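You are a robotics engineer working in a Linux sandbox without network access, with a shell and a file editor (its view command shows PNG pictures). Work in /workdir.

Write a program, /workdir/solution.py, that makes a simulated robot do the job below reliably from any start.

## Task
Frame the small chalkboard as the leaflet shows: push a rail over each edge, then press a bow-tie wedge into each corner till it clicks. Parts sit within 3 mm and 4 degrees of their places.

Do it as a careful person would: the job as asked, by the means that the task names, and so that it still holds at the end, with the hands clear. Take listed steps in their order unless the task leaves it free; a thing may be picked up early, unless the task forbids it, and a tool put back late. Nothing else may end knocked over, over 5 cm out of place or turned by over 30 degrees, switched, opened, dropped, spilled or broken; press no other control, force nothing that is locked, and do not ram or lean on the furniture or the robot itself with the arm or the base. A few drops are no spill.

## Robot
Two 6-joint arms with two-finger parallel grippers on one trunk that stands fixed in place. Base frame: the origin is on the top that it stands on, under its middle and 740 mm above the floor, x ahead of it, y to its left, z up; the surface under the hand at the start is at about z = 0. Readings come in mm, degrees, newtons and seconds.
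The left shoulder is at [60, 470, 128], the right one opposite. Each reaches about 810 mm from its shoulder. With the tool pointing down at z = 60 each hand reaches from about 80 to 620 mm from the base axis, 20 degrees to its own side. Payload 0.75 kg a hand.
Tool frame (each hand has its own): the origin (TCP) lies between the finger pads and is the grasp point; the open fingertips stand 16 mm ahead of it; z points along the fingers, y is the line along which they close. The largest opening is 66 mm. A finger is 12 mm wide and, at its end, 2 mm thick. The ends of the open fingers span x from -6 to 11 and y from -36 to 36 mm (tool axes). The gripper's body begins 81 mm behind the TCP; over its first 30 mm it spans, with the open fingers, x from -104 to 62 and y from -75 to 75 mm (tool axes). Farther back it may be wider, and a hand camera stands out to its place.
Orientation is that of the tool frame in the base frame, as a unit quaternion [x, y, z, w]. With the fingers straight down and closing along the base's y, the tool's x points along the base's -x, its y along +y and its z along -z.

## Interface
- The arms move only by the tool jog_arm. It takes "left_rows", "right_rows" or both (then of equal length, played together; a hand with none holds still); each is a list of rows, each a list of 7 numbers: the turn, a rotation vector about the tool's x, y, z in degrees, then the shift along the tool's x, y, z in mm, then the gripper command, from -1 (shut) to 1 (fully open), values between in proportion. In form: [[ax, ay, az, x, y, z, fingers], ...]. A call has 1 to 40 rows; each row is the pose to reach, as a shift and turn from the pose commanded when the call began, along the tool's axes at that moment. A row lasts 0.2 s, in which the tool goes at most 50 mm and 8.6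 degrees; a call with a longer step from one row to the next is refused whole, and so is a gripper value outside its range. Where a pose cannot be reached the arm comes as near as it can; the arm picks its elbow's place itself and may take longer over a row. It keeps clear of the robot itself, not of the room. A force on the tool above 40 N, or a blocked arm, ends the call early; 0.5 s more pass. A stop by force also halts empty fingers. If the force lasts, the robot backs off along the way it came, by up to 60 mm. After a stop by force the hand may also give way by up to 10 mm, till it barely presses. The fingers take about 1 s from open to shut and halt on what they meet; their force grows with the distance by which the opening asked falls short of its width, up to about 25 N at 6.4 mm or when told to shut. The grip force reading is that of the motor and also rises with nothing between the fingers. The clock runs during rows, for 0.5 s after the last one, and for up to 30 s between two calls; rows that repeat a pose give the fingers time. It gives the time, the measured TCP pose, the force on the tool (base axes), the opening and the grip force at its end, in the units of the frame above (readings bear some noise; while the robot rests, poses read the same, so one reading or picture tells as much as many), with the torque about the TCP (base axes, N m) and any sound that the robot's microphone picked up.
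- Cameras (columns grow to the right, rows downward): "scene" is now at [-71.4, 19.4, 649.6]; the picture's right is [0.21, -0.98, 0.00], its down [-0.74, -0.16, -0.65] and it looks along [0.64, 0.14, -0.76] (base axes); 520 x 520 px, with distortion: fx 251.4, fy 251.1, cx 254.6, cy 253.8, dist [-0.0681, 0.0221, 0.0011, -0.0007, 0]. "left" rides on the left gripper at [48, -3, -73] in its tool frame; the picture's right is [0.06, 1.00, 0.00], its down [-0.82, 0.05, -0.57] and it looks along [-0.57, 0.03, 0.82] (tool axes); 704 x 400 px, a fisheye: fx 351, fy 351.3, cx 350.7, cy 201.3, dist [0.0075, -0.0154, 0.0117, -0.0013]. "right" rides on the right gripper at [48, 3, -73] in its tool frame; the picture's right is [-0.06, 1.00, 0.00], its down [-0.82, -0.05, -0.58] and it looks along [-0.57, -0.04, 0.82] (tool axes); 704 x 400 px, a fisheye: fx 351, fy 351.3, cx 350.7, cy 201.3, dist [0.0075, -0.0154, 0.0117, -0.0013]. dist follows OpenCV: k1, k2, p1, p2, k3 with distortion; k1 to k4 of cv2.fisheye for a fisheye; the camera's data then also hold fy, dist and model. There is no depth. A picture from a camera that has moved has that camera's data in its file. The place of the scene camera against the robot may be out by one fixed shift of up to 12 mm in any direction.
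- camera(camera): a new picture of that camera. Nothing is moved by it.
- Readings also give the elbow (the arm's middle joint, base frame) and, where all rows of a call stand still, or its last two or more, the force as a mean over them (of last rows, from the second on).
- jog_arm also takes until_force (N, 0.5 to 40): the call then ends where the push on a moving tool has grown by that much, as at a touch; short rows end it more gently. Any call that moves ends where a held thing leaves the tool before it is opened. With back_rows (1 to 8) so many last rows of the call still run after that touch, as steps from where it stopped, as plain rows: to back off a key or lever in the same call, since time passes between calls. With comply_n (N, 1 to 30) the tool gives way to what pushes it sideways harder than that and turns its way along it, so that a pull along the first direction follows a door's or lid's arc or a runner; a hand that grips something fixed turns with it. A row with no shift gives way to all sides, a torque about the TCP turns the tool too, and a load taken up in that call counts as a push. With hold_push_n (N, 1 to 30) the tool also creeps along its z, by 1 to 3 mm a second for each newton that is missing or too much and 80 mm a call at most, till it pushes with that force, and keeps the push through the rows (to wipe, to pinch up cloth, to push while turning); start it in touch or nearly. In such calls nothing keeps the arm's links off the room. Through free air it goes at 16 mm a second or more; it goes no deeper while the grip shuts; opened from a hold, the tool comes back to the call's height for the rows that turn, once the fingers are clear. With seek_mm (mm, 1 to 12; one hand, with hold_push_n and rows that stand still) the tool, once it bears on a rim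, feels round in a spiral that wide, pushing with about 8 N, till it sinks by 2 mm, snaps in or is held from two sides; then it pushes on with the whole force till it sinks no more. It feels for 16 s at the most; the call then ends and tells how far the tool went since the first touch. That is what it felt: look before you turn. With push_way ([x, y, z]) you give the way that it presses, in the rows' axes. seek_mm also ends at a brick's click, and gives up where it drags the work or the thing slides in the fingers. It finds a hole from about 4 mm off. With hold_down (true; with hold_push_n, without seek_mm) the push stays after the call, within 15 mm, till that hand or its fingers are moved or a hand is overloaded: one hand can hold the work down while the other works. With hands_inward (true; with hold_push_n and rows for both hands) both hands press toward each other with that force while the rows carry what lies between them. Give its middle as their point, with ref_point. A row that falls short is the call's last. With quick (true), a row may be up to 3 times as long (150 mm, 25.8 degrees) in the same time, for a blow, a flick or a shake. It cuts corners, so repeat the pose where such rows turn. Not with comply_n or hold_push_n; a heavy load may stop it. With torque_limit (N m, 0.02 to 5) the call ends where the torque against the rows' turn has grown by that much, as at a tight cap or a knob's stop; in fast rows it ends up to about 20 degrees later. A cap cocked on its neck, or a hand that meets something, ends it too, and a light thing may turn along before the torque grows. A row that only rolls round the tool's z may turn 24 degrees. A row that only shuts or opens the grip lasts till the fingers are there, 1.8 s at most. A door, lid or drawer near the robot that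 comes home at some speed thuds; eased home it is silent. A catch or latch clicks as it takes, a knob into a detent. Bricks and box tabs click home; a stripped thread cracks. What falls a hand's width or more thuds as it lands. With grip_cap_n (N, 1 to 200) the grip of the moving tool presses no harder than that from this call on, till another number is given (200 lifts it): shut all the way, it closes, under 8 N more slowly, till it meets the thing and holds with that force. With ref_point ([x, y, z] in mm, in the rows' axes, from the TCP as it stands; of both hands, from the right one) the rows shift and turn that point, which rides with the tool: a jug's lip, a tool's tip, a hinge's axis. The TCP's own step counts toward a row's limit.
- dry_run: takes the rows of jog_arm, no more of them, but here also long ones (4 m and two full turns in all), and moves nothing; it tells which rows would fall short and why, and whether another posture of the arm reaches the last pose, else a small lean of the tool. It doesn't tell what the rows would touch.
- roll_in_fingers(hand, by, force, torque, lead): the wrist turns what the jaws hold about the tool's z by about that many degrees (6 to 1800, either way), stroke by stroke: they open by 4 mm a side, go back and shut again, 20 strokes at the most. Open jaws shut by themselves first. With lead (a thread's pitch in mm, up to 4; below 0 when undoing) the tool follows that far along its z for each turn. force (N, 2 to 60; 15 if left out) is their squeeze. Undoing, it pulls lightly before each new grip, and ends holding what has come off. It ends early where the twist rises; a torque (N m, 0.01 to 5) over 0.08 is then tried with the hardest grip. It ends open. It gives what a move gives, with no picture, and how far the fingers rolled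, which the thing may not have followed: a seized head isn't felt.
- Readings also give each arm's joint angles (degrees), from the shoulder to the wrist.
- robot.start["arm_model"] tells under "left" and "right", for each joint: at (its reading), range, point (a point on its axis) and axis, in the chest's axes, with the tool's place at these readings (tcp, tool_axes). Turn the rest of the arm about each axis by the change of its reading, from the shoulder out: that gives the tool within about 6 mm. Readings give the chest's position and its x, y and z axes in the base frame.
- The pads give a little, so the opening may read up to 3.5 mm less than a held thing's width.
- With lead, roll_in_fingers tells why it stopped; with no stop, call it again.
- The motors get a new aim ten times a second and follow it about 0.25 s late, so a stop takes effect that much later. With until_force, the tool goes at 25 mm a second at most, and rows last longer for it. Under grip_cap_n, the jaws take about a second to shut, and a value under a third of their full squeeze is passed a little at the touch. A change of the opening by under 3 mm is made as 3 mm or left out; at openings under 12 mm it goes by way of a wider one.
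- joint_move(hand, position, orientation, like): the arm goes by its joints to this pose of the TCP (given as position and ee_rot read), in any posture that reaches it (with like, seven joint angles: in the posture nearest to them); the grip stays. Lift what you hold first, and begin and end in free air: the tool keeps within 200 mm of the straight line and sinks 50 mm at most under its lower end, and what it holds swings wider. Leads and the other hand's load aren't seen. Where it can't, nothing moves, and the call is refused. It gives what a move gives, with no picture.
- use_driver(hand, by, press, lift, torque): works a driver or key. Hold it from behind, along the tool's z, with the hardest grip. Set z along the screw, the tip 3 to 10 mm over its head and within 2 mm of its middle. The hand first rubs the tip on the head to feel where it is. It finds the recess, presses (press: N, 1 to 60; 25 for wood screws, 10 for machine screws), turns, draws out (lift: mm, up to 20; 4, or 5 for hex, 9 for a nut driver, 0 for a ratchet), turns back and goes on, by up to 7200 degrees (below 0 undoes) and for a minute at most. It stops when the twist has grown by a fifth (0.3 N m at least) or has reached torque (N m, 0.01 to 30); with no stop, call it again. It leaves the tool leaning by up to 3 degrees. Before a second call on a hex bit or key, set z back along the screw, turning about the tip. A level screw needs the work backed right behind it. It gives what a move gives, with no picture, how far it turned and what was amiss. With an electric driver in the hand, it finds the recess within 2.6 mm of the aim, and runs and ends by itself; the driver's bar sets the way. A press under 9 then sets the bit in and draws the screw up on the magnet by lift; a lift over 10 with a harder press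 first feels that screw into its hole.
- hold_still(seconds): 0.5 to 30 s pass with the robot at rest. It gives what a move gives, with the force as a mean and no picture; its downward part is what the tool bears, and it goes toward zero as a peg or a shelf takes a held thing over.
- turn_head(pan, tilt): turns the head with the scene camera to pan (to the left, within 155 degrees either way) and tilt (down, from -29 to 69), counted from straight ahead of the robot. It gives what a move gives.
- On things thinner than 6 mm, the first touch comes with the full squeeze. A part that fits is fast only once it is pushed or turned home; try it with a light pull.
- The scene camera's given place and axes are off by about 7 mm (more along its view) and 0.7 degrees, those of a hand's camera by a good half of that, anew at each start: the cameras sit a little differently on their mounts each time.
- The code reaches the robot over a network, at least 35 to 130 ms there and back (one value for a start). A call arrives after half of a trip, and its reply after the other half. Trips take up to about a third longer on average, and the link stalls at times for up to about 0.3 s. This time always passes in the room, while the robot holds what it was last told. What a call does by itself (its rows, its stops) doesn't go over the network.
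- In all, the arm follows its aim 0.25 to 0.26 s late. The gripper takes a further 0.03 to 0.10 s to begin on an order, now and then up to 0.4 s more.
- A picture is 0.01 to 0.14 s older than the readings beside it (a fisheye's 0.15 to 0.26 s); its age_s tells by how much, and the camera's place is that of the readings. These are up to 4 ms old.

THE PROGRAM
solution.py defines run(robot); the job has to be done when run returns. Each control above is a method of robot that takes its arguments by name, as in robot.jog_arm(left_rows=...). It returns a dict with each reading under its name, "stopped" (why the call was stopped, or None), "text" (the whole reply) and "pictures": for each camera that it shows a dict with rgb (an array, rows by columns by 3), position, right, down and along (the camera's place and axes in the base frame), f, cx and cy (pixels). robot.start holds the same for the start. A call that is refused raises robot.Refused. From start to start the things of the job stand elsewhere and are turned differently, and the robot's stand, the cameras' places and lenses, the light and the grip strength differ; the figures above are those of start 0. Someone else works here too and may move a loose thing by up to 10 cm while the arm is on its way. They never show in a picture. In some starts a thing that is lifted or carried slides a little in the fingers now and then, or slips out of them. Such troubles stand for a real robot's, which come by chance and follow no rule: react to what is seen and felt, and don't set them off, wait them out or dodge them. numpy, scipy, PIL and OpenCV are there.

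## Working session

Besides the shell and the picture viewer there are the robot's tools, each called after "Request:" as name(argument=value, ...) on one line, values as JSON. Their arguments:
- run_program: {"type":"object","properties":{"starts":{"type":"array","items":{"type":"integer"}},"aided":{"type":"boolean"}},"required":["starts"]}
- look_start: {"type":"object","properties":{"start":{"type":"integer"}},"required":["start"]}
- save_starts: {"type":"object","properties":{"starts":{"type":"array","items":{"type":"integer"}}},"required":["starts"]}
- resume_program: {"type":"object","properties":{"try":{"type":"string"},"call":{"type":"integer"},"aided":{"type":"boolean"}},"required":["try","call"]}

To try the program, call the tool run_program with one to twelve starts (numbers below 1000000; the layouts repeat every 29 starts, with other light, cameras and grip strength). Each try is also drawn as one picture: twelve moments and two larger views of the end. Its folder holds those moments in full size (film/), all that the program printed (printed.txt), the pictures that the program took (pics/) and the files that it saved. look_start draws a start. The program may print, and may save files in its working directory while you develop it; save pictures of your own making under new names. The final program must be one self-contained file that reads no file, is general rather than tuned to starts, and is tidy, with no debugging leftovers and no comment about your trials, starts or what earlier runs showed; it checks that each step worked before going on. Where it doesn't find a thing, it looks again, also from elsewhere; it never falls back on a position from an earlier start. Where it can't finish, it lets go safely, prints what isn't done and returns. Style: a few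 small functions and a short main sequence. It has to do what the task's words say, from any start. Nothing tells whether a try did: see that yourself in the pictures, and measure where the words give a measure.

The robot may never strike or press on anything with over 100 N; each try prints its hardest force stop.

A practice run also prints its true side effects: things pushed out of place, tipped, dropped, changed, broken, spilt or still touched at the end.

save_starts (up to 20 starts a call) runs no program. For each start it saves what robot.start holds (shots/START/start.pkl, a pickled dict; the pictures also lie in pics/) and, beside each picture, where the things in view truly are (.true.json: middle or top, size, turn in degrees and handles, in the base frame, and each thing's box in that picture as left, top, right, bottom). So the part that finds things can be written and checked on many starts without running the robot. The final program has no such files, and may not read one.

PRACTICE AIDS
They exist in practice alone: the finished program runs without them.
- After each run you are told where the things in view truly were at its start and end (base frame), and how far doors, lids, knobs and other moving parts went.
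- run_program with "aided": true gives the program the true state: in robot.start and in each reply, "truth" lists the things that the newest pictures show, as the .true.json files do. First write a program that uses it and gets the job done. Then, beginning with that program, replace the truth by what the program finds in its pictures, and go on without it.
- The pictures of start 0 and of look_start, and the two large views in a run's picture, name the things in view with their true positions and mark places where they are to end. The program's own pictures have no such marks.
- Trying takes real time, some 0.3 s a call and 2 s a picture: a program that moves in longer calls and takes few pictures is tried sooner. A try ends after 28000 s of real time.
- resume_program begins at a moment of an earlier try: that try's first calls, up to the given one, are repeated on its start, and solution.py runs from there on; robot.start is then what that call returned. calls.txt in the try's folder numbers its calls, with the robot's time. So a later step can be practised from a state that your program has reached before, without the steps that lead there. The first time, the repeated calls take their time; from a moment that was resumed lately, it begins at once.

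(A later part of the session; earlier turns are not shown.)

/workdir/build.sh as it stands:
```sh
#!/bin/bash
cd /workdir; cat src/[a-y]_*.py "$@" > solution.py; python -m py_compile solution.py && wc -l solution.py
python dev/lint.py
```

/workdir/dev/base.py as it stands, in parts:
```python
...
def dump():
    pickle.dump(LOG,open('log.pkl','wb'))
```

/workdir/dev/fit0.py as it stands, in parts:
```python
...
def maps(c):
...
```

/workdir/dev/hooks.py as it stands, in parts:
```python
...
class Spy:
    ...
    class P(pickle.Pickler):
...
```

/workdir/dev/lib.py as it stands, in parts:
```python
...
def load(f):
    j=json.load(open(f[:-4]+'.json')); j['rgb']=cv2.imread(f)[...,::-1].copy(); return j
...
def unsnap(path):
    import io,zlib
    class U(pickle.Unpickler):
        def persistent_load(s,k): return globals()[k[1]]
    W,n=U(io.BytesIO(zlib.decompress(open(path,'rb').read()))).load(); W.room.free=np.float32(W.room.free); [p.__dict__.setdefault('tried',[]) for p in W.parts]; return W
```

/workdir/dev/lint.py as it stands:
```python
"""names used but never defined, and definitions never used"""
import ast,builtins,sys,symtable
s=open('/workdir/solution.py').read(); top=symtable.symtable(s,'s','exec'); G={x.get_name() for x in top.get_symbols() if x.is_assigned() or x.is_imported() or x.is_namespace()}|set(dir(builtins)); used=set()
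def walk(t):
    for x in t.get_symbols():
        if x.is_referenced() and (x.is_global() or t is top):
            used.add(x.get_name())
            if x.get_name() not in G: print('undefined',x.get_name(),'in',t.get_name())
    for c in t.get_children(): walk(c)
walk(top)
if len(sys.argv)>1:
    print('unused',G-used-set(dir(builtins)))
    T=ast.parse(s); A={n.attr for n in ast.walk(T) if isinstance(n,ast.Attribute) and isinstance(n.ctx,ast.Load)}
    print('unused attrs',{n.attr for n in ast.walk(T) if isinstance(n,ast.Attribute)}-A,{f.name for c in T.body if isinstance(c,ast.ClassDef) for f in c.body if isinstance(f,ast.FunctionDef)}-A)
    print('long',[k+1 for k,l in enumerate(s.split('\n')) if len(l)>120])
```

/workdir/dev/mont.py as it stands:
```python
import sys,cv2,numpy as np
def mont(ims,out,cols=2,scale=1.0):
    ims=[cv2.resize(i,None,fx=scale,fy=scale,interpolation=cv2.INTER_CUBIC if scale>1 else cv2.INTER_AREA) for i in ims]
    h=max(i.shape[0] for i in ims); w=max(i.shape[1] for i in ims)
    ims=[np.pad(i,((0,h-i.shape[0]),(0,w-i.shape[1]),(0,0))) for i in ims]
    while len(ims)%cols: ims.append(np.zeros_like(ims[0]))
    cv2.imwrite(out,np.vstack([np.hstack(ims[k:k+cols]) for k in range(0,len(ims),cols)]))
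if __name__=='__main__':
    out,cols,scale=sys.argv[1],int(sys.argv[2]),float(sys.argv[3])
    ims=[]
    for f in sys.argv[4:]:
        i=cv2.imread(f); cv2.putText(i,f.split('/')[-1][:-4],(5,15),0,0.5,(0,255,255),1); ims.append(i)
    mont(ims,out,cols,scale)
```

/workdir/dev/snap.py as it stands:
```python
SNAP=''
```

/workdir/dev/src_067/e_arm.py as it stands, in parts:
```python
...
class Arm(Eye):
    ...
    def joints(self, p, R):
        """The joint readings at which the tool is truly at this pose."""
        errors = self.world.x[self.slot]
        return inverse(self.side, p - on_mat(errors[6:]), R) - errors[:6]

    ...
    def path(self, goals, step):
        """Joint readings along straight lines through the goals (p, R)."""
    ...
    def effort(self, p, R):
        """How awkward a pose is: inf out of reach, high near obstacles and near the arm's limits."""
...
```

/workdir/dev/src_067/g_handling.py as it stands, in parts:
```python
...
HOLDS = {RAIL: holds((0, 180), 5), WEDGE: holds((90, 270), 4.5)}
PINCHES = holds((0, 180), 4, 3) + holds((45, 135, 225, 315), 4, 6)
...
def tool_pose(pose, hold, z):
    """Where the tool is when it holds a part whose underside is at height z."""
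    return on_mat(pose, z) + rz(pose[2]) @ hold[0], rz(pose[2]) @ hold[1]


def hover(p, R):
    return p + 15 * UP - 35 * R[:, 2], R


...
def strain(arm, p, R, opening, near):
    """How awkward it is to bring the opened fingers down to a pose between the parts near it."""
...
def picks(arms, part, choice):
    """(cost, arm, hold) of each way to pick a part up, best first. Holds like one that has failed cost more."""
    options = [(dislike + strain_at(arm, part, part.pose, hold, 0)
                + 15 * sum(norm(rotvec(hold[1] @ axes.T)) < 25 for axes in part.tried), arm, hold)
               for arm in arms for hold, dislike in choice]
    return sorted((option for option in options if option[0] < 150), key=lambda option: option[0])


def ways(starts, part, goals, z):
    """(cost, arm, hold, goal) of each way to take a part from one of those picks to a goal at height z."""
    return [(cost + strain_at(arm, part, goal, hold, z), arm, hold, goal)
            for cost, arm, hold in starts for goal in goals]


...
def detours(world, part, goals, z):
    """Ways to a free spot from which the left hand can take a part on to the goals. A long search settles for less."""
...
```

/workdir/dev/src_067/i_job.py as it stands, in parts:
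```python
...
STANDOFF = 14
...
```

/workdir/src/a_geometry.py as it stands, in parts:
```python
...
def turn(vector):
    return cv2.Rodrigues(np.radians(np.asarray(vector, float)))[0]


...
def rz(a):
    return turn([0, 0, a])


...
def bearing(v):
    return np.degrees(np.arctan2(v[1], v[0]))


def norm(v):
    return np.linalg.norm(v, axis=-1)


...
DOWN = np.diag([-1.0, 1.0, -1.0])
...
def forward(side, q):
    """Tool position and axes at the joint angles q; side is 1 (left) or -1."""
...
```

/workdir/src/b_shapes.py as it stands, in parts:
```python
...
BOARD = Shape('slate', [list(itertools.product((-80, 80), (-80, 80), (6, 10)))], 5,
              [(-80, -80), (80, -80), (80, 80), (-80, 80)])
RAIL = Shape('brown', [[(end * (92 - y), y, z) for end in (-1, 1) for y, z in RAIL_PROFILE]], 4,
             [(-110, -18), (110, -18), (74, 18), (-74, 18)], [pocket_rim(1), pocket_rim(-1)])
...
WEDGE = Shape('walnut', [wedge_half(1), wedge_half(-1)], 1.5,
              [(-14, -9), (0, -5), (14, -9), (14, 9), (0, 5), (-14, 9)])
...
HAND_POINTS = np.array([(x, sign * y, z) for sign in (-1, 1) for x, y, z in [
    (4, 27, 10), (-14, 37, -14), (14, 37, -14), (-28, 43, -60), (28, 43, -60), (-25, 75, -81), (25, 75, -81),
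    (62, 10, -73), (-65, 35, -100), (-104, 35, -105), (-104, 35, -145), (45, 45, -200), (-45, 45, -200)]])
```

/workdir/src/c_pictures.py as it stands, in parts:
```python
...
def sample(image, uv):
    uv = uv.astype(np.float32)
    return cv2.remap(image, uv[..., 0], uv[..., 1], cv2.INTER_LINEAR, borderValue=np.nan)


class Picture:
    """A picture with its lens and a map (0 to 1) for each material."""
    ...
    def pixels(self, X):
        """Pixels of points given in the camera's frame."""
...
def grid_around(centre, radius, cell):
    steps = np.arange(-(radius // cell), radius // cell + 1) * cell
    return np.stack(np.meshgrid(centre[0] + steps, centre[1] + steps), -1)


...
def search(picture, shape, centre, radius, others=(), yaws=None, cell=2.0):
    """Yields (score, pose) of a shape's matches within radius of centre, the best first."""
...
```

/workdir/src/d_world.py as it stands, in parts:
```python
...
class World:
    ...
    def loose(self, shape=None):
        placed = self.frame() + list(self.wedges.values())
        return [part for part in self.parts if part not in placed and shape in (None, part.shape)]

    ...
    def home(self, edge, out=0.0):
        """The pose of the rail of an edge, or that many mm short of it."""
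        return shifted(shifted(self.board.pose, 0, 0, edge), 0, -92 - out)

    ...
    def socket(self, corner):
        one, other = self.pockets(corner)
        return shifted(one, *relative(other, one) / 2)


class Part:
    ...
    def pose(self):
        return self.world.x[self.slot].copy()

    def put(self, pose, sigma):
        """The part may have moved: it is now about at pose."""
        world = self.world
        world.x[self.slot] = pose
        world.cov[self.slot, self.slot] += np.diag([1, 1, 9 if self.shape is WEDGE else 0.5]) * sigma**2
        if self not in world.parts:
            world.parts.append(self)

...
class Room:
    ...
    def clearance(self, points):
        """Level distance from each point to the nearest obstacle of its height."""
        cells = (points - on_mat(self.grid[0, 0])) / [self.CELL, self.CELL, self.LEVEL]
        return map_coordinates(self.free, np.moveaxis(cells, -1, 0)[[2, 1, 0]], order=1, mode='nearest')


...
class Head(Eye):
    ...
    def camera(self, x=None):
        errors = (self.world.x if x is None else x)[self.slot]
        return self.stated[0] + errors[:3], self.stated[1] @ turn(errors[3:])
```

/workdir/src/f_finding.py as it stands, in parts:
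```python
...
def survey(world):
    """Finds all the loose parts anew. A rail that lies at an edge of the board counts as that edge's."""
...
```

```bash
cd /workdir; sed -n 436,447p runs/068_start86/calls.txt | cut -c1-300; grep -h "fetch  W\[18" runs/0[3-6]*_start{28,57,86}/trace.txt | cut -c1-150 | sort | uniq -c | head; cat > dev/t82.py <<'E'
from lib import *
W=unsnap('/workdir/runs/068_start86/379.snap')
W.room.grid=grid_around((340, 130), 700, 5.0)
part=min(W.loose(WEDGE),key=lambda p:norm(p.pose[:2]-[183,461])); print(part.pose)
def f(h): M=h[1]@DOWN; return f'y{bearing(M[:,0]):.0f}l{np.degrees(np.arcsin(M[2,0])):.0f}'
for h,d in HOLDS[WEDGE]+PINCHES:
    p,R=tool_pose(part.pose,h,0); q=W.left.joints(p,R)
    print(f(h),d,'%.1f'%W.left.effort(p,R),'%.1f'%W.left.effort(*hover(p,R)),q.round(),W.left.joints(*hover(p,R)).round())
E
cd dev; python t82.py | grep -v "inf inf" | head -60
```

```text
436 808.4 s camera
437 809.2 s dry_run
438 809.4 s dry_run
439 809.5 s dry_run
440 809.6 s dry_run
441 809.7 s dry_run
442 809.9 s dry_run
443 810.0 s dry_run
444 810.1 s dry_run
445 810.2 s dry_run
446 811.7 s jog_arm
447 811.8 s dry_run
      1 297    fetch  W[189. 455. 120.] ([271.18  37.06 -45.58] [271.18  37.06 134.42]) 16 (left)
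      1 317    fetch  W[183. 458. 120.] ([271.38  31.36 -44.08] [271.38  31.36 135.92]) 16 (left)
      1 436    fetch  W[183. 461. 108.] ([450.35  37.1   45.26] [450.35  37.1  225.26]) 16 (left)
      1 453    fetch  W[183. 461. 108.] ([450.38  37.2   45.1 ] [450.38  37.2  225.1 ]) 16 (left)
      1 470    fetch  W[183. 461. 108.] ([450.53  37.27  45.12] [450.53  37.27 225.12]) 16 (left)
      1 487    fetch  W[183. 461. 108.] ([450.45  37.17  44.97] [450.45  37.17 224.97]) 16 (left)
      1 504    fetch  W[183. 461. 108.] ([450.22  37.21  45.  ] [450.22  37.21 225.  ]) 16 (left)
      1 542    fetch  W[183. 461. 108.] ([449.28  36.34  44.86] [449.28  36.34 224.86]) 16 (left)
      1 559    fetch  W[183. 461. 108.] ([449.44  36.38  44.81] [449.44  36.38 224.81]) 16 (left)
      1 576    fetch  W[183. 461. 108.] ([449.56  36.34  44.76] [449.56  36.34 224.76]) 16 (left)
[183. 461. 108.]
y90l0 0.0 1187.4 1111.7 [   6.  -33.  162.   -1.   50. -156.] [   6.  -42.  155.   -1.   66. -156.]
y90l10 2.0 568.2 417.1 [   0.  -23.  157.    2.   56. -164.] [  -0.  -30.  150.    2.   70. -164.]
y90l-10 2.0 1428.7 1439.3 [  16.  -43.  167.   -9.   47. -142.] [  18.  -53.  160.   -8.   65. -142.]
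y90l20 4.0 160.9 72.0 [  -3.  -13.  151.    4.   62. -169.] [  -4.  -20.  144.    4.   75. -168.]
y90l-20 4.0 1609.0 1520.6 [  35.  -52.  172.  -22.   49. -115.] [  45.  -63.  165.  -20.   70. -112.]
y90l-30 6.0 inf 1459.1 [ 69. -53. 176. -36.  60. -75.] [ 89. -63. 168. -30.  85. -68.]
y-90l0 0.0 173.4 124.4 [  5. -30. 161.  -1.  49.  22.] [  5. -39. 154.  -1.  65.  22.]
y-90l10 2.0 473.8 522.6 [ 13. -41. 166.  -8.  46.  35.] [ 15. -51. 159.  -7.  64.  35.]
y-90l-10 2.0 93.1 7.4 [ -0. -21. 156.   2.  55.  15.] [ -1. -28. 149.   2.  69.  15.]
y-90l20 4.0 837.2 972.0 [ 30. -50. 171. -21.  47.  59.] [ 38. -61. 164. -19.  67.  61.]
y-90l-20 4.0 6.4 0.0 [ -3. -11. 150.   4.  61.  11.] [ -4. -18. 143.   3.  74.  11.]
y-90l30 6.0 inf 1172.7 [ 61. -54. 175. -37.  58.  97.] [ 81. -64. 168. -31.  82. 105.]
y-90l-30 6.0 0.0 0.0 [ -6.  -2. 145.   5.  67.   8.] [ -6.  -8. 138.   4.  79.   9.]
y0l0 3.0 490.1 469.2 [  4. -32. 162.  -1.  50. 111.] [  4. -41. 155.  -1.  66. 111.]
y0l10 5.0 309.5 227.4 [ 18. -26. 159. -11.  54. 132.] [ 20. -35. 152. -10.  69. 131.]
y0l-10 5.0 503.4 454.5 [-14. -33. 163.  12.  50.  85.] [-17. -43. 157.  10.  67.  86.]
y0l20 7.0 235.0 152.2 [ 28. -19. 156. -17.  58. 146.] [ 31. -26. 149. -15.  72. 145.]
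y0l-20 7.0 610.0 599.3 [-32. -30. 164.  23.  53.  60.] [-37. -39. 157.  19.  70.  62.]
y0l30 9.0 167.1 33.9 [ 36. -10. 152. -21.  64. 156.] [ 39. -16. 146. -18.  77. 154.]
y0l-30 9.0 591.2 464.9 [-46. -21. 164.  30.  58.  40.] [-53. -31. 157.  24.  73.  43.]
y180l0 3.0 347.2 317.6 [  7. -31. 161.  -1.  50. -65.] [  7. -40. 155.  -1.  65. -65.]
y180l10 5.0 439.5 401.5 [-10. -33. 163.  12.  50. -91.] [-13. -43. 156.  10.  66. -90.]
y180l-10 5.0 219.4 134.2 [ 20. -25. 159. -11.  53. -45.] [ 22. -33. 152. -10.  68. -46.]
y180l20 7.0 543.1 543.5 [ -28.  -31.  164.   23.   54. -117.] [ -34.  -40.  157.   19.   70. -115.]
y180l-20 7.0 175.0 73.5 [ 30. -17. 155. -17.  58. -32.] [ 33. -24. 149. -15.  72. -34.]
y180l30 9.0 543.6 561.8 [ -44.  -24.  164.   30.   58. -137.] [ -50.  -32.  157.   25.   74. -134.]
y180l-30 9.0 92.8 6.9 [ 37.  -8. 152. -20.  63. -23.] [ 40. -14. 145. -18.  76. -25.]
y45l0 6.0 1132.6 1109.9 [  5. -32. 162.  -1.  50. 157.] [  5. -42. 155.  -1.  66. 157.]
y45l10 8.0 549.5 420.8 [ 10. -23. 157.  -5.  56. 165.] [ 11. -30. 150.  -4.  70. 165.]
y45l-10 8.0 1461.8 1457.6 [ -5. -43. 167.   6.  47. 143.] [ -7. -53. 160.   5.  65. 143.]
y45l20 10.0 162.0 73.6 [ 13. -13. 151.  -7.  62. 169.] [ 14. -20. 144.  -6.  75. 169.]
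y45l-20 10.0 1660.7 1568.0 [-24. -52. 172.  20.  49. 116.] [-34. -63. 165.  17.  70. 113.]
y45l-30 12.0 inf 1701.1 [-58. -53. 176.  34.  60.  76.] [-79. -63. 168.  27.  85.  68.]
y135l0 6.0 437.8 398.0 [   7.  -32.  162.   -1.   50. -110.] [   7.  -41.  155.   -1.   66. -110.]
y135l10 8.0 358.5 195.2 [  -8.  -26.  159.    9.   53. -131.] [ -10.  -35.  152.    7.   69. -130.]
y135l-10 8.0 477.8 502.5 [ 25. -33. 163. -14.  50. -84.] [ 28. -43. 157. -12.  67. -85.]
y135l20 10.0 208.6 105.1 [ -18.  -19.  156.   15.   58. -146.] [ -21.  -26.  149.   13.   72. -144.]
y135l-20 10.0 581.8 588.7 [ 42. -29. 164. -26.  53. -59.] [ 48. -39. 157. -21.  70. -61.]
y135l30 12.0 87.6 41.0 [ -25.  -10.  152.   18.   64. -155.] [ -28.  -16.  146.   16.   77. -153.]
y135l-30 12.0 586.9 584.6 [ 57. -21. 163. -32.  58. -39.] [ 63. -30. 157. -26.  73. -43.]
y-135l0 6.0 179.7 132.8 [  6. -30. 161.  -1.  49. -21.] [  6. -39. 154.  -1.  65. -21.]
y-135l10 8.0 495.8 600.4 [ -3. -41. 166.   6.  46. -34.] [ -4. -51. 159.   5.  63. -34.]
y-135l-10 8.0 54.3 7.3 [ 11. -21. 156.  -5.  55. -14.] [ 11. -28. 149.  -4.  69. -15.]
y-135l20 10.0 889.1 996.8 [-19. -50. 171.  19.  47. -58.] [-28. -62. 164.  16.  67. -60.]
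y-135l-20 10.0 5.4 0.0 [ 14. -11. 150.  -7.  61. -10.] [ 15. -18. 144.  -6.  74. -11.]
y-135l30 12.0 inf 1306.6 [-50. -54. 175.  34.  57. -96.] [ -71.  -64.  168.   29.   82. -104.]
y-135l-30 12.0 0.0 0.0 [ 16.  -2. 145.  -8.  67.  -8.] [ 17.  -7. 138.  -7.  79.  -8.]
y-45l0 6.0 304.4 264.6 [  4. -31. 161.  -1.  50.  66.] [  4. -40. 155.  -1.  65.  66.]
y-45l10 8.0 384.4 429.4 [ 21. -33. 163. -14.  50.  92.] [ 24. -43. 156. -12.  66.  91.]
y-45l-10 8.0 172.0 116.1 [-10. -25. 159.   9.  53.  46.] [-12. -33. 152.   7.  68.  47.]
y-45l20 10.0 500.8 559.7 [ 39. -31. 164. -26.  54. 117.] [ 44. -40. 157. -22.  70. 115.]
y-45l-20 10.0 101.8 27.8 [-20. -17. 155.  15.  58.  32.] [-22. -24. 149.  12.  72.  34.]
y-45l30 12.0 574.8 594.5 [ 54. -23. 164. -33.  58. 138.] [ 61. -32. 157. -27.  74. 135.]
y-45l-30 12.0 40.7 9.9 [-27.  -8. 152.  18.  63.  23.] [-29. -15. 145.  15.  76.  26.]
```

```bash
cd /workdir; cat dev/mksnap.sh dev/go.py dev/go1.py; cat > dev/go2.py <<'E'
def main(robot):
    W=unsnap(robot); W.room.grid=grid_around((340, 130), 700, 5.0); survey(W)
    part=min(W.loose(WEDGE),key=lambda p:norm(p.pose[:2]-[183,461]))
    def f(h): M=h[1]@DOWN; return f'y{bearing(M[:,0]):.0f}l{np.degrees(np.arcsin(M[2,0])):.0f}'
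    A=W.left
    for c,_,h in picks([A],part,HOLDS[WEDGE]+PINCHES)[:5]:
      for sp in (8,0,-8):
        p,R=tool_pose(part.pose,h,0); spare = sp * rz(bearing(A.base - p))[:, 0]
        rows = A.rows([forward(A.side, q) for q in A.path([(p + spare, R)], 400)])
        print(f(h),round(c),sp,p,len(rows),robot.dry_run(left_rows=rows)['text'][:260].replace('\n',' | '))
    print(W.x[A.slot][:8])
E
dev/mksnap.sh runs/068_start86/379.snap; ./build.sh dev/hooks.py dev/snap.py dev/go2.py >/dev/null
```

```text
#!/bin/bash
echo "SNAP='$(base64 -w0 $1)'" > /workdir/dev/snap.py
main=go_on
def main(robot):
    world=unsnap(robot); attempt(world,globals()[world.step[0]],world.step[1])
```

Request:
resume_program(try="068_start86", call=379)

```text
start 86: the program ran to its end; ended at 723 s after 18 calls; force stops 0; side effects: none; picture: runs/069_start86/film.png
truly, at the start (base frame, mm): grooved frame rail middle [324.0, 372.0, 11.0], turned 180.0 degrees; grooved frame rail middle [353.0, -67.0, 11.0], turned 3.0 degrees; grooved frame rail middle [290.0, -166.0, 11.0], turned -2.0 degrees; grooved frame rail middle [370.0, 310.0, 11.0], turned -179.0 degrees; bow-tie wedge middle [244.0, 170.0, 7.0], turned 179.0 degrees; bow-tie wedge middle [186.0, 456.0, 7.0], turned -105.0 degrees; bow-tie wedge middle [392.0, -5.0, 7.0], turned 53.0 degrees; bow-tie wedge middle [436.0, -209.0, 7.0], turned -169.0 degrees; small lettered chalkboard middle [360.0, 125.0, 8.0], turned -90.0 degrees; pumpkin rib middle [300.0, -349.0, 67.0], turned 90.0 degrees; pumpkin rib middle [365.0, -349.0, 67.0], turned 90.0 degrees; frame leaflet middle [600.0, 180.0, 133.0], turned -89.0 degrees; pumpkin rib middle [430.0, -349.0, 67.0], turned 90.0 degrees
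truly, at the end (base frame, mm): grooved frame rail middle [362.0, 218.0, 11.0], turned 180.0 degrees; grooved frame rail middle [361.0, 33.0, 11.0], turned 0.0 degrees; grooved frame rail middle [269.0, 125.0, 11.0], turned -90.0 degrees; grooved frame rail middle [455.0, 125.0, 11.0], turned 90.0 degrees; bow-tie wedge middle [271.0, 35.0, 20.0], turned 90.0 degrees; bow-tie wedge middle [186.0, 456.0, 7.0], turned -105.0 degrees; bow-tie wedge middle [196.0, -9.0, 7.0], turned 43.0 degrees; bow-tie wedge middle [436.0, -209.0, 7.0], turned -169.0 degrees; pumpkin rib middle [300.0, -349.0, 67.0], turned 90.0 degrees; pumpkin rib middle [365.0, -349.0, 67.0], turned 90.0 degrees; pumpkin rib middle [430.0, -349.0, 67.0], turned 90.0 degrees; slotted oak stand middle [365.0, -535.0, 64.0], turned -90.0 degrees; lantern roof middle [285.0, 672.0, 34.0], turned -88.0 degrees; carrying ring middle [150.0, 730.0, 24.0], turned -60.0 degrees; grooved corner post middle [310.0, 800.0, 70.0], turned 0.0 degrees; grooved corner post middle [380.0, 800.0, 70.0], turned 90.0 degrees
y-90l-30 6 8 [193.38 464.37  20.5 ] 1 every row is in reach
y-90l-30 6 0 [193.38 464.37  20.5 ] 1 every row is in reach
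y-90l-30 6 -8 [193.38 464.37  20.5 ] 1 every row is in reach
y-90l-20 10 8 [191.42 463.74  21.66] 1 left hand would fall short: row 1 (row 1: the arm would meet the robot's body; short by 19.0 mm and 2.0 degrees; no clear posture reaches the last pose from here; it does with the tool turned by [-4.0, 14.0, 0.0] degrees about the base axes)
y-90l-20 10 0 [191.42 463.74  21.66] 1 every row is in reach
y-90l-20 10 -8 [191.42 463.74  21.66] 1 every row is in reach
y-135l-30 12 8 [192.72 456.05  20.  ] 1 every row is in reach
y-135l-30 12 0 [192.72 456.05  20.  ] 1 every row is in reach
y-135l-30 12 -8 [192.72 456.05  20.  ] 1 every row is in reach
y-135l-20 15 8 [190.89 456.98  21.16] 1 left hand would fall short: row 1 (row 1: the arm would meet the robot's body; short by 20.0 mm and 2.0 degrees; no clear posture reaches the last pose from here; it does with the tool turned by [-12.0, 7.0, 5.0] degrees about the base axes)
y-135l-20 15 0 [190.89 456.98  21.16] 1 every row is in reach
y-135l-20 15 -8 [190.89 456.98  21.16] 1 every row is in reach
y-45l-30 55 8 [187.95 470.72  20.  ] 1 left hand would fall short: row 1 (row 1: the arm would meet the robot's body; short by 49.0 mm and 13.0 degrees; no clear posture reaches the last pose from here)
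y-45l-30 55 0 [187.95 470.72  20.  ] 1 left hand would fall short: row 1 (row 1: the arm would meet the robot's body; short by 36.0 mm and 9.0 degrees; no clear posture reaches the last pose from here; it does with the tool turned by [-5.0, 13.0, -5.0] degrees about the base axes)
y-45l-30 55 -8 [187.95 470.72  20.  ] 1 left hand would fall short: row 1 (row 1: the arm would meet the robot's body; short by 19.0 mm and 5.0 degrees; no clear posture reaches the last pose from here; it does with the tool turned by [-5.0, 13.0, -5.0] degrees about the base axes)
[-0.49 -0.16 -0.05  1.28  0.15 -0.14 -0.14  1.23]
cpu 1.312018899 calls 397 pics 0
```

```bash
cd /workdir; cat > dev/go2.py <<'E'
def main(robot):
    W=unsnap(robot); W.room.grid=grid_around((340, 130), 700, 5.0); survey(W)
    part=min(W.loose(WEDGE),key=lambda p:norm(p.pose[:2]-[183,461])); part.put([183,461,108],1)
    def f(h): M=h[1]@DOWN; return f'y{bearing(M[:,0]):.0f}l{np.degrees(np.arcsin(M[2,0])):.0f}'
    A=W.left; s=W.socket(0); goals=[s,s+[0,0,180]]
    direct=ways(picks([A],part,HOLDS[WEDGE]),part,goals,16)
    for c,_,h,g in sorted(direct+detours(W,part,goals,16),key=lambda w:w[0]):
      for pose,z in (part.pose,0),(g,16):
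        p,R=tool_pose(pose,h,z); spare = 8 * rz(bearing(A.base - p))[:, 0]
        rows = A.rows([forward(A.side, q) for q in A.path([(p + spare, R)], 400)])
        if c<150: print(f(h),'%.0f'%c,pose,A.joints(p,R).round(),len(rows),robot.dry_run(left_rows=rows)['text'][:120].replace('\n',' | '))
E
./build.sh dev/hooks.py dev/snap.py dev/go2.py >/dev/null
```

```text
(no output)
```

Request:
resume_program(try="068_start86", call=379)

```text
start 86: the program ran to its end; ended at 724 s after 21 calls; force stops 0; side effects: none; picture: runs/070_start86/film.png
truly, at the start (base frame, mm): grooved frame rail middle [324.0, 372.0, 11.0], turned 180.0 degrees; grooved frame rail middle [353.0, -67.0, 11.0], turned 3.0 degrees; grooved frame rail middle [290.0, -166.0, 11.0], turned -2.0 degrees; grooved frame rail middle [370.0, 310.0, 11.0], turned -179.0 degrees; bow-tie wedge middle [244.0, 170.0, 7.0], turned 179.0 degrees; bow-tie wedge middle [186.0, 456.0, 7.0], turned -105.0 degrees; bow-tie wedge middle [392.0, -5.0, 7.0], turned 53.0 degrees; bow-tie wedge middle [436.0, -209.0, 7.0], turned -169.0 degrees; small lettered chalkboard middle [360.0, 125.0, 8.0], turned -90.0 degrees; pumpkin rib middle [300.0, -349.0, 67.0], turned 90.0 degrees; pumpkin rib middle [365.0, -349.0, 67.0], turned 90.0 degrees; frame leaflet middle [600.0, 180.0, 133.0], turned -89.0 degrees; pumpkin rib middle [430.0, -349.0, 67.0], turned 90.0 degrees
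truly, at the end (base frame, mm): grooved frame rail middle [362.0, 218.0, 11.0], turned 180.0 degrees; grooved frame rail middle [361.0, 33.0, 11.0], turned 0.0 degrees; grooved frame rail middle [269.0, 125.0, 11.0], turned -90.0 degrees; grooved frame rail middle [455.0, 125.0, 11.0], turned 90.0 degrees; bow-tie wedge middle [271.0, 35.0, 20.0], turned 90.0 degrees; bow-tie wedge middle [186.0, 456.0, 7.0], turned -105.0 degrees; bow-tie wedge middle [196.0, -9.0, 7.0], turned 43.0 degrees; bow-tie wedge middle [436.0, -209.0, 7.0], turned -169.0 degrees; pumpkin rib middle [300.0, -349.0, 67.0], turned 90.0 degrees; pumpkin rib middle [365.0, -349.0, 67.0], turned 90.0 degrees; pumpkin rib middle [430.0, -349.0, 67.0], turned 90.0 degrees; slotted oak stand middle [365.0, -535.0, 64.0], turned -90.0 degrees; lantern roof middle [285.0, 672.0, 34.0], turned -88.0 degrees; carrying ring middle [150.0, 730.0, 24.0], turned -60.0 degrees; grooved corner post middle [310.0, 800.0, 70.0], turned 0.0 degrees; grooved corner post middle [380.0, 800.0, 70.0], turned 90.0 degrees
y-90l-30 21 [183. 461. 108.] [ -6.  -2. 145.   5.  67.   8.] 1 every row is in reach
y-90l-30 21 [294 372   0] [ 42.   8. 126. -25.  69. -35.] 1 every row is in reach
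y-90l-20 23 [183. 461. 108.] [ -3. -11. 150.   4.  61.  11.] 1 left hand would fall short: row 1 (row 1: the arm would meet the robot's body; short by 19.0 mm and 2.0 degrees; no clea
y-90l-20 23 [294 372   0] [ 37.   2. 130. -19.  62. -42.] 1 every row is in reach
y-135l-30 27 [183. 461. 108.] [ 16.  -2. 145.  -8.  67.  -8.] 1 every row is in reach
y-135l-30 27 [294 372   0] [ 49.  -4. 143. -41.  51. -58.] 1 every row is in reach
y-135l-20 28 [183. 461. 108.] [ 14. -11. 150.  -7.  61. -10.] 1 left hand would fall short: row 1 (row 1: the arm would meet the robot's body; short by 20.0 mm and 2.0 degrees; no clea
y-135l-20 28 [294 372   0] [ 41.  -7. 141. -29.  48. -75.] 1 every row is in reach
y-45l-30 65 [183. 461. 108.] [-27.  -8. 152.  18.  63.  23.] 1 left hand would fall short: row 1 (row 1: the arm would meet the robot's body; short by 51.0 mm and 13.0 degrees; no cle
y-45l-30 65 [294 372   0] [ 30.  14. 116.  -9.  78. -12.] 1 every row is in reach
y-135l-10 74 [183. 461. 108.] [ 11. -21. 156.  -5.  55. -14.] 1 left hand would fall short: row 1 (row 1: the arm would meet the robot's body; short by 37.0 mm and 4.0 degrees; no clea
y-135l-10 74 [294 372   0] [ 33.  -8. 140. -15.  47. -94.] 2 every row is in reach
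y-90l-10 107 [183. 461. 108.] [ -0. -21. 156.   2.  55.  15.] 1 left hand would fall short: row 1 (row 1: the arm would meet the robot's body; short by 36.0 mm and 3.0 degrees; no clea
y-90l-10 107 [294 372   0] [ 31.  -3. 133. -12.  55. -52.] 1 every row is in reach
y135l30 112 [183. 461. 108.] [ -25.  -10.  152.   18.   64. -155.] 2 left hand would fall short: row 2 (row 2: the arm would meet the robot's body; short by 50.0 mm and 21.0 degrees; no cle
y135l30 112 [294 372   0] [ 30.  13. 118.  -9.  79. 168.] 3 every row is in reach
y-45l-20 125 [183. 461. 108.] [-20. -17. 155.  15.  58.  32.] 1 left hand would fall short: row 1 (row 1: the arm would meet the robot's body; short by 52.0 mm and 12.0 degrees; no cle
y-45l-20 125 [294 372   0] [ 29.   8. 123.  -7.  69. -14.] 1 every row is in reach
cpu 1.013390389 calls 400 pics 0
```

```bash
cd /workdir/dev; cat > t83.py <<'E'
from lib import *
def f(h): M=h[1]@DOWN; return f'y{bearing(M[:,0]):.0f}l{np.degrees(np.arcsin(M[2,0])):.0f}'
ims=[]
for run,snap in ('067_start71',186),('068_start71',144):
    W=unsnap(f'/workdir/runs/{run}/{snap}.snap'); W.room.grid=grid_around((340, 130), 700, 5.0)
    fs=sorted(glob.glob(f'/workdir/runs/{run}/pics/*_scene.png')); print([os.path.basename(x)[:3] for x in fs][:12])
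    goal=W.home(90,STANDOFF); print(goal,W.x[W.head.slot])
    print([(f(h),round(min(999,strain(W.left,*tool_pose(goal,h,0),43,[])))) for h,d in HOLDS[RAIL]])
    h=HOLDS[RAIL][7][0]; p,R=tool_pose(goal,h,0); pts=p+HAND_POINTS@R.T
    print(np.c_[pts,W.room.clearance(pts)][W.room.clearance(pts)<18])
    hh=(W.room.free<0).sum(0)*10; j=np.argmin(abs(W.room.grid[:,0,1]-125)); i=np.argmin(abs(W.room.grid[0,:,0]-460))
    for jj in (j-20,j,j+20): print(hh[jj,i:i+28])
    fn=[x for x in fs if int(os.path.basename(x)[:3])>snap][0]; P=Picture(load(fn)); W.head.stated=P.p,P.R; P.p,P.R=W.head.camera()
    g=grid_around((480,150),200,.7); u=P.pixels((np.dstack([g,np.zeros(g.shape[:2])])-P.p)@P.R)
    im=np.uint8(sample(P.rgb,u)[...,::-1].clip(0,255)); m=cv2.cvtColor(np.uint8(255*sample(P.maps['mat'],u)),cv2.COLOR_GRAY2BGR)
    for I in im,m:
        for x in (450,500): I[abs(g[...,0]-x)<.35]=(0,0,255)
    ims.append(np.hstack([im,m]))
cv2.imwrite('m1.png',np.vstack(ims))
E
python t83.py
```

```text
['000', '005', '033', '035', '088', '090', '166', '168', '219', '221', '261', '263']
[465.72 123.57  89.84] [-1.    0.68 -6.48  0.    0.17  0.13]
[('y0l0', 99), ('y0l10', 116), ('y0l-10', 110), ('y0l20', 999), ('y0l-20', 121), ('y0l30', 999), ('y0l-30', 140), ('y180l0', 105), ('y180l10', 95), ('y180l-10', 95), ('y180l20', 98), ('y180l-20', 999), ('y180l30', 119), ('y180l-30', 999)]
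[[492.72 123.49  12.9   -0.36]
 [502.67 105.46  36.9   -1.55]
 [502.75 133.46  36.9   -0.35]
 [540.64  94.36 103.9   -1.99]
 [540.78 144.36 103.9   -2.77]]
[  0   0   0   0   0  20  30  40  50  60  70  80  90 100 110 120 130 140 150 160 170 180 190 200 210 220 230 240]
[  0   0   0   0   0   0   0  20  30  40  50  60  70  80  90 100 110 120 130 140 150 160 170 180 190 200 210 220]
[  0   0   0   0   0   0  20  30  40  50  60  70  80  90 100 110 120 130 140 150 160 170 180 190 200 210 220 230]
['000', '005', '033', '035', '093', '095', '174', '176', '178', '180', '182', '184']
[467.06 126.83  89.9 ] [-1.84  0.73 -6.8  -0.01  0.14  0.06]
[('y0l0', 97), ('y0l10', 94), ('y0l-10', 103), ('y0l20', 999), ('y0l-20', 122), ('y0l30', 999), ('y0l-30', 158), ('y180l0', 97), ('y180l10', 94), ('y180l-10', 103), ('y180l20', 105), ('y180l-20', 999), ('y180l30', 133), ('y180l-30', 999)]
[[494.06 126.78  12.9   -0.49]
 [504.02 108.76  36.9    3.18]
 [504.07 136.76  36.9    3.11]
 [542.    97.69 103.9   -3.89]
 [542.09 147.69 103.9   -4.01]]
[  0   0   0   0   0   0   0  20  30  40  50  60  70  80  90 100 110 120 130 140 150 160 170 180 190 200 210 220]
[  0   0   0   0   0   0   0  20  30  40  50  60  70  80  90 100 110 120 130 140 150 160 170 180 190 200 210 220]
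[  0   0   0   0   0   0   0  20  30  40  50  60  70  80  90 100 110 120 130 140 150 160 170 180 190 200 210 220]
```

View /workdir/dev/m1.png

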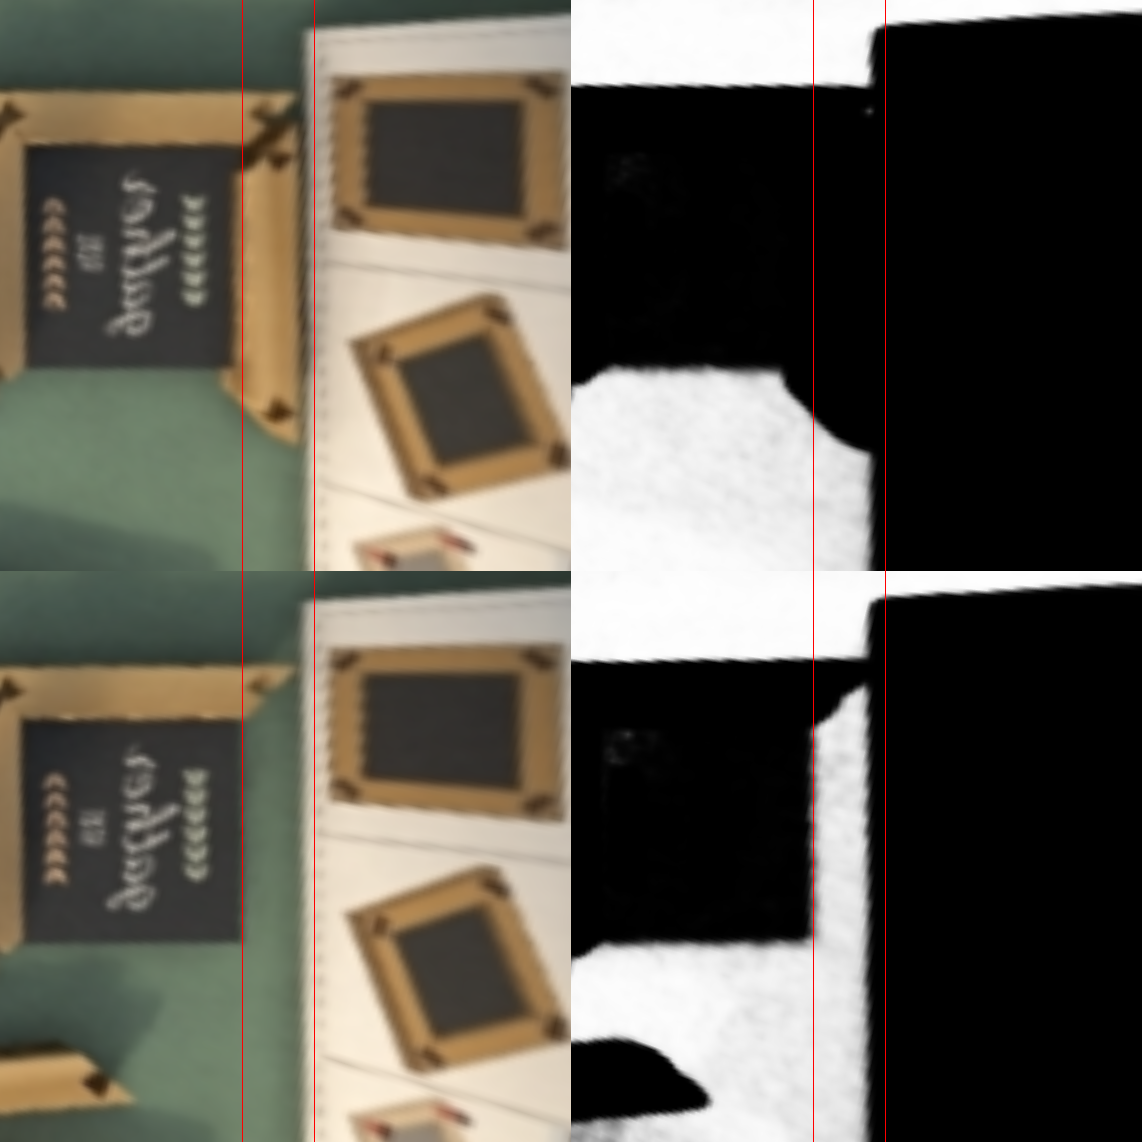

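```bash
cd /workdir/dev; grep -h -A3 "  survey" ../runs/068_start80/trace.txt | grep -- "->" | head -6 | sed 's/.*R\[[^]]*\] W/W/' | cut -c1-200; ls ../shots/3 ../shots/3/pics; python - <<'E'
import json,glob
j=json.load(open(glob.glob('/workdir/shots/3/pics/*scene.true.json')[0])); print(str(j)[:500])
E
ls ../runs/068_start80/; ls ../runs/068_start80/pics | grep scene.png | head -20 | tr '\n' ' '
```

```text
W[459.  71. 120.] W[120.  80.  24.] 9.6s
W[408. 338.  60.] W[339. 356. 120.] W[459.  71. 120.] 9.9s
W[339. 356. 120.] W[321.  56. 132.] 10.2s
W[ 228. -184.  120.] W[200.   -11.47  -0.26] W[321.  56. 132.] W[87. 62. 24.] 4.3s
W[ 228. -184.  120.] W[199.97 -11.46  -0.21] W[285.  44.  48.] W[111.  77.  24.] 4.3s
W[ 228. -184.  120.] W[199.91 -11.52  -0.19] W[285.  44.  48.] W[93. 68. 24.] 4.1s
../shots/3:
pics
start.pkl

../shots/3/pics:
000_left.json
000_left.png
000_left.true.json
000_right.json
000_right.png
000_right.true.json
000_scene.json
000_scene.png
000_scene.true.json
{'time_s': 0.0, 'things': [{'name': 'grooved frame rail', 'centre': [323.0, 427.0, 11.0], 'size': [220.0, 36.0, 22.0], 'yaw': 176.0, 'tilt': 0, 'foot_top_z': [0.0, 22.0], 'box': [143, 168, 189, 226]}, {'name': 'grooved frame rail', 'centre': [277.0, -23.0, 11.0], 'size': [220.0, 36.0, 22.0], 'yaw': -13.0, 'tilt': 0, 'foot_top_z': [0.0, 22.0], 'box': [300, 224, 343, 293]}, {'name': 'grooved frame rail', 'centre': [409.0, -160.0, 11.0], 'size': [220.0, 36.0, 22.0], 'yaw': 161.0, 'tilt': 0, 'foot_t
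149.snap
214.snap
24.snap
76.snap
calls.txt
film
film.png
log.pkl
mov.pkl
pics
printed.txt
snd.pkl
solution.py
trace.txt
000_scene.png 005_scene.png 033_scene.png 035_scene.png 037_scene.png 039_scene.png 096_scene.png 098_scene.png 100_scene.png 102_scene.png 179_scene.png 181_scene.png 183_scene.png 185_scene.png 249_scene.png 251_scene.png 253_scene.png 255_scene.png 301_scene.png 303_scene.png 
```

```bash
cd /workdir/dev; cat > mkwedgeset.py <<'E'
from lib import *
S={}
for d in sorted(glob.glob('/workdir/runs/0[56]*_start*')):
    n=int(d.split('start')[1])
    snaps=sorted(int(os.path.basename(s)[:-5]) for s in glob.glob(d+'/*.snap'))
    if not snaps or snaps[0]>40: continue
    fs=[f for f in sorted(glob.glob(d+'/pics/*_scene.png')) if snaps[0]<int(os.path.basename(f).split('_')[0])<snaps[0]+22]
    if not fs: continue
    try: W=unsnap(d+f'/{snaps[0]}.snap')
    except Exception as e: continue
    T=[t for c in('scene','left','right') for t in json.load(open(f'/workdir/shots/{n%29}/pics/000_{c}.true.json'))['things']]
    S[n]=dict(fs=fs,err=W.x[W.head.slot],wedges=sorted({(*t['centre'][:2],t['yaw']) for t in T if 'wedge' in t['name']}),rails=sorted({(*t['centre'][:2],t['yaw']) for t in T if 'frame rail' in t['name']}),board=W.board.pose)
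pickle.dump(S,open('wedgeset.pkl','wb')); print(len(S),[(n,len(s['wedges'])) for n,s in S.items() if len(s['wedges'])!=4])
E
python mkwedgeset.py; cat > t84.py <<'E'
from lib import *
import multiprocessing as mp
S=pickle.load(open('wedgeset.pkl','rb'))
class Pt:
    def __init__(s,sh,p): s.shape,s.pose=sh,np.array(p,float)
def pic(s,k=0):
    P=Picture(load(s['fs'][k])); P.p,P.R=P.p+s['err'][:3],P.R@turn(s['err'][3:]); return P
def job(n):
    s=S[n]; P=pic(s); others=[Pt(BOARD,s['board'])]+[Pt(RAIL,r) for r in s['rails']]
    ms=list(itertools.islice(search(P,WEDGE,np.array([330,170]),520,others,cell=3),10))
    true=[max([m[0] for m in ms if norm(m[1][:2]-w[:2])<15] or [-1]) for w in s['wedges']]
    ghost=[m for m in ms if all(norm(m[1][:2]-w[:2])>=15 for w in s['wedges'])][0]
    return n,true,ghost
if __name__=='__main__':
    with mp.Pool(2) as pool: res=pool.map(job,sorted(S))
    t=np.concatenate([r[1] for r in res]); g=np.array([r[2][0] for r in res])
    print(len(res),'true',np.percentile(t,[0,1,3,5,10,25,50]),'ghost',np.percentile(g,[50,75,90,97,100]))
    print('confused',sum(min(r[1])<r[2][0] for r in res))
    for n,true,ghost in res:
        if min(true)<0.3 or ghost[0]>0.15: print(n,np.array(true),S[n]['wedges'][np.argmin(true)][:2],'ghost %.2f'%ghost[0],ghost[1][:2])
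E
OMP_NUM_THREADS=1 python t84.py
```

```text
72 []
72 true [-1.   -1.   -1.   -1.    0.31  0.41  0.48] ghost [-0.    0.03  0.35  0.54  0.58]
confused 12
20 [0.59 0.19 0.3  0.55] (279.0, 507.0) ghost 0.00 [ 612. -145.]
22 [ 0.62  0.45 -1.    0.45] (415.0, 338.0) ghost 0.51 [402. 329.]
24 [ 0.52  0.47  0.57 -1.  ] (504.0, 503.0) ghost 0.37 [513. 515.]
41 [ 0.19 -1.   -1.    0.19] (343.0, -247.0) ghost 0.56 [ 357. -241.]
43 [ 0.44  0.47  0.41 -1.  ] (507.0, -139.0) ghost 0.49 [ 498. -151.]
46 [ 0.37 -1.    0.49  0.47] (322.0, 446.0) ghost -0.00 [693. -70.]
49 [0.63 0.29 0.45 0.57] (279.0, 507.0) ghost 0.03 [621. 599.]
55 [0.23 0.52 0.39 0.4 ] (183.0, 436.0) ghost 0.00 [ 681. -166.]
63 [0.39 0.2  0.19 0.45] (511.0, 538.0) ghost -0.00 [624. 542.]
66 [ 0.49  0.46  0.45 -1.  ] (486.0, -216.0) ghost 0.52 [ 471. -211.]
67 [ 0.5   0.55  0.48 -1.  ] (319.0, -231.0) ghost 0.53 [ 303. -226.]
71 [ 0.53  0.59  0.61 -1.  ] (483.0, 462.0) ghost -0.00 [  60. -274.]
73 [0.43 0.29 0.6  0.46] (367.0, 559.0) ghost -0.00 [624. -43.]
79 [ 0.32  0.47 -1.    0.41] (317.0, -273.0) ghost 0.13 [ 324. -259.]
80 [ 0.59  0.18  0.06 -1.  ] (466.0, 70.0) ghost -0.00 [ 147. -310.]
84 [0.33 0.54 0.21 0.38] (462.0, -1.0) ghost 0.02 [303. 569.]
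85 [-1.   -1.    0.55 -1.  ] (349.0, 272.0) ghost 0.54 [363. 281.]
87 [-1.   -1.    0.38  0.33] (229.0, -227.0) ghost 0.58 [ 246. -223.]
90 [0.59 0.38 0.29 0.35] (325.0, 490.0) ghost -0.00 [ 102. -175.]
```

```bash
cd /workdir/dev; cat > t85.py <<'E'
from t84 import *
import mont
cases=[(80,(415,338)),(80,(347,360)),(80,(466,70)),(71,(483,462)),(46,(322,446)),(79,(317,-273)),(63,(511,538)),(20,(279,507)),(55,(183,436)),(41,(279,495)),(41,(525,480)),(84,(462,-1))]
ims=[]
for n,c in cases:
    P=pic(S[n]); g=grid_around(c,50,.6); u=P.pixels((np.dstack([g,np.full(g.shape[:2],7)])-P.p)@P.R)
    rgb=sample(P.rgb,u); rgb=rgb*130/np.median(rgb[...,1])
    im=np.hstack([np.uint8(rgb[...,::-1].clip(0,255))]+[cv2.cvtColor(np.uint8(255*np.nan_to_num(sample(P.maps[m],u))),cv2.COLOR_GRAY2BGR) for m in('walnut','mat')])
    cv2.putText(im,f'{n} {c}',(3,12),0,.4,(0,255,255),1); ims.append(im)
    r,gg,b=np.log(P.rgb).transpose(2,0,1); green=(r-gg<-0.08)&(b<gg)&(gg>3.8)
    V=[sample(v-np.median(v[green]),u) for v in (r-gg,b-gg,gg)]
    core=(V[0]-V[1]-V[2])[50:-50,50:-50]; k=np.unravel_index(np.nanargmax(core),core.shape)
    print(n,c,'at',np.array([v[50:-50,50:-50][k] for v in V]),'round',np.array([np.nanmedian(v) for v in V]))
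mont.mont(ims,'m1.png',3)
E
python t85.py
```

```text
80 (415, 338) at [ 0.31 -0.24 -1.02] round [ 0.06 -0.06  0.13]
80 (347, 360) at [ 0.37 -0.26 -1.12] round [ 0.05 -0.05 -0.02]
80 (466, 70) at [ 0.49 -0.25 -1.06] round [ 0.07 -0.06  0.11]
71 (483, 462) at [ 0.49 -0.47 -1.6 ] round [ 0.04 -0.07  0.17]
46 (322, 446) at [ 0.4  -0.33 -1.21] round [ 0.07 -0.09  0.29]
79 (317, -273) at [ 0.54 -0.27 -1.15] round [ 0.07 -0.05 -0.11]
63 (511, 538) at [ 0.22  0.01 -1.24] round [-0.07  0.06 -0.14]
20 (279, 507) at [ 0.38 -0.2  -1.81] round [ 0.05 -0.05  0.16]
55 (183, 436) at [ 0.33 -0.32 -1.75] round [ 0.02  0.02 -0.1 ]
41 (279, 495) at [ 0.35 -0.28 -1.37] round [ 0.06 -0.08  0.22]
41 (525, 480) at [ 0.39 -0.3  -1.39] round [ 0.04 -0.06  0.11]
84 (462, -1) at [ 0.27 -0.02 -1.11] round [ 0.   -0.01 -0.08]
```

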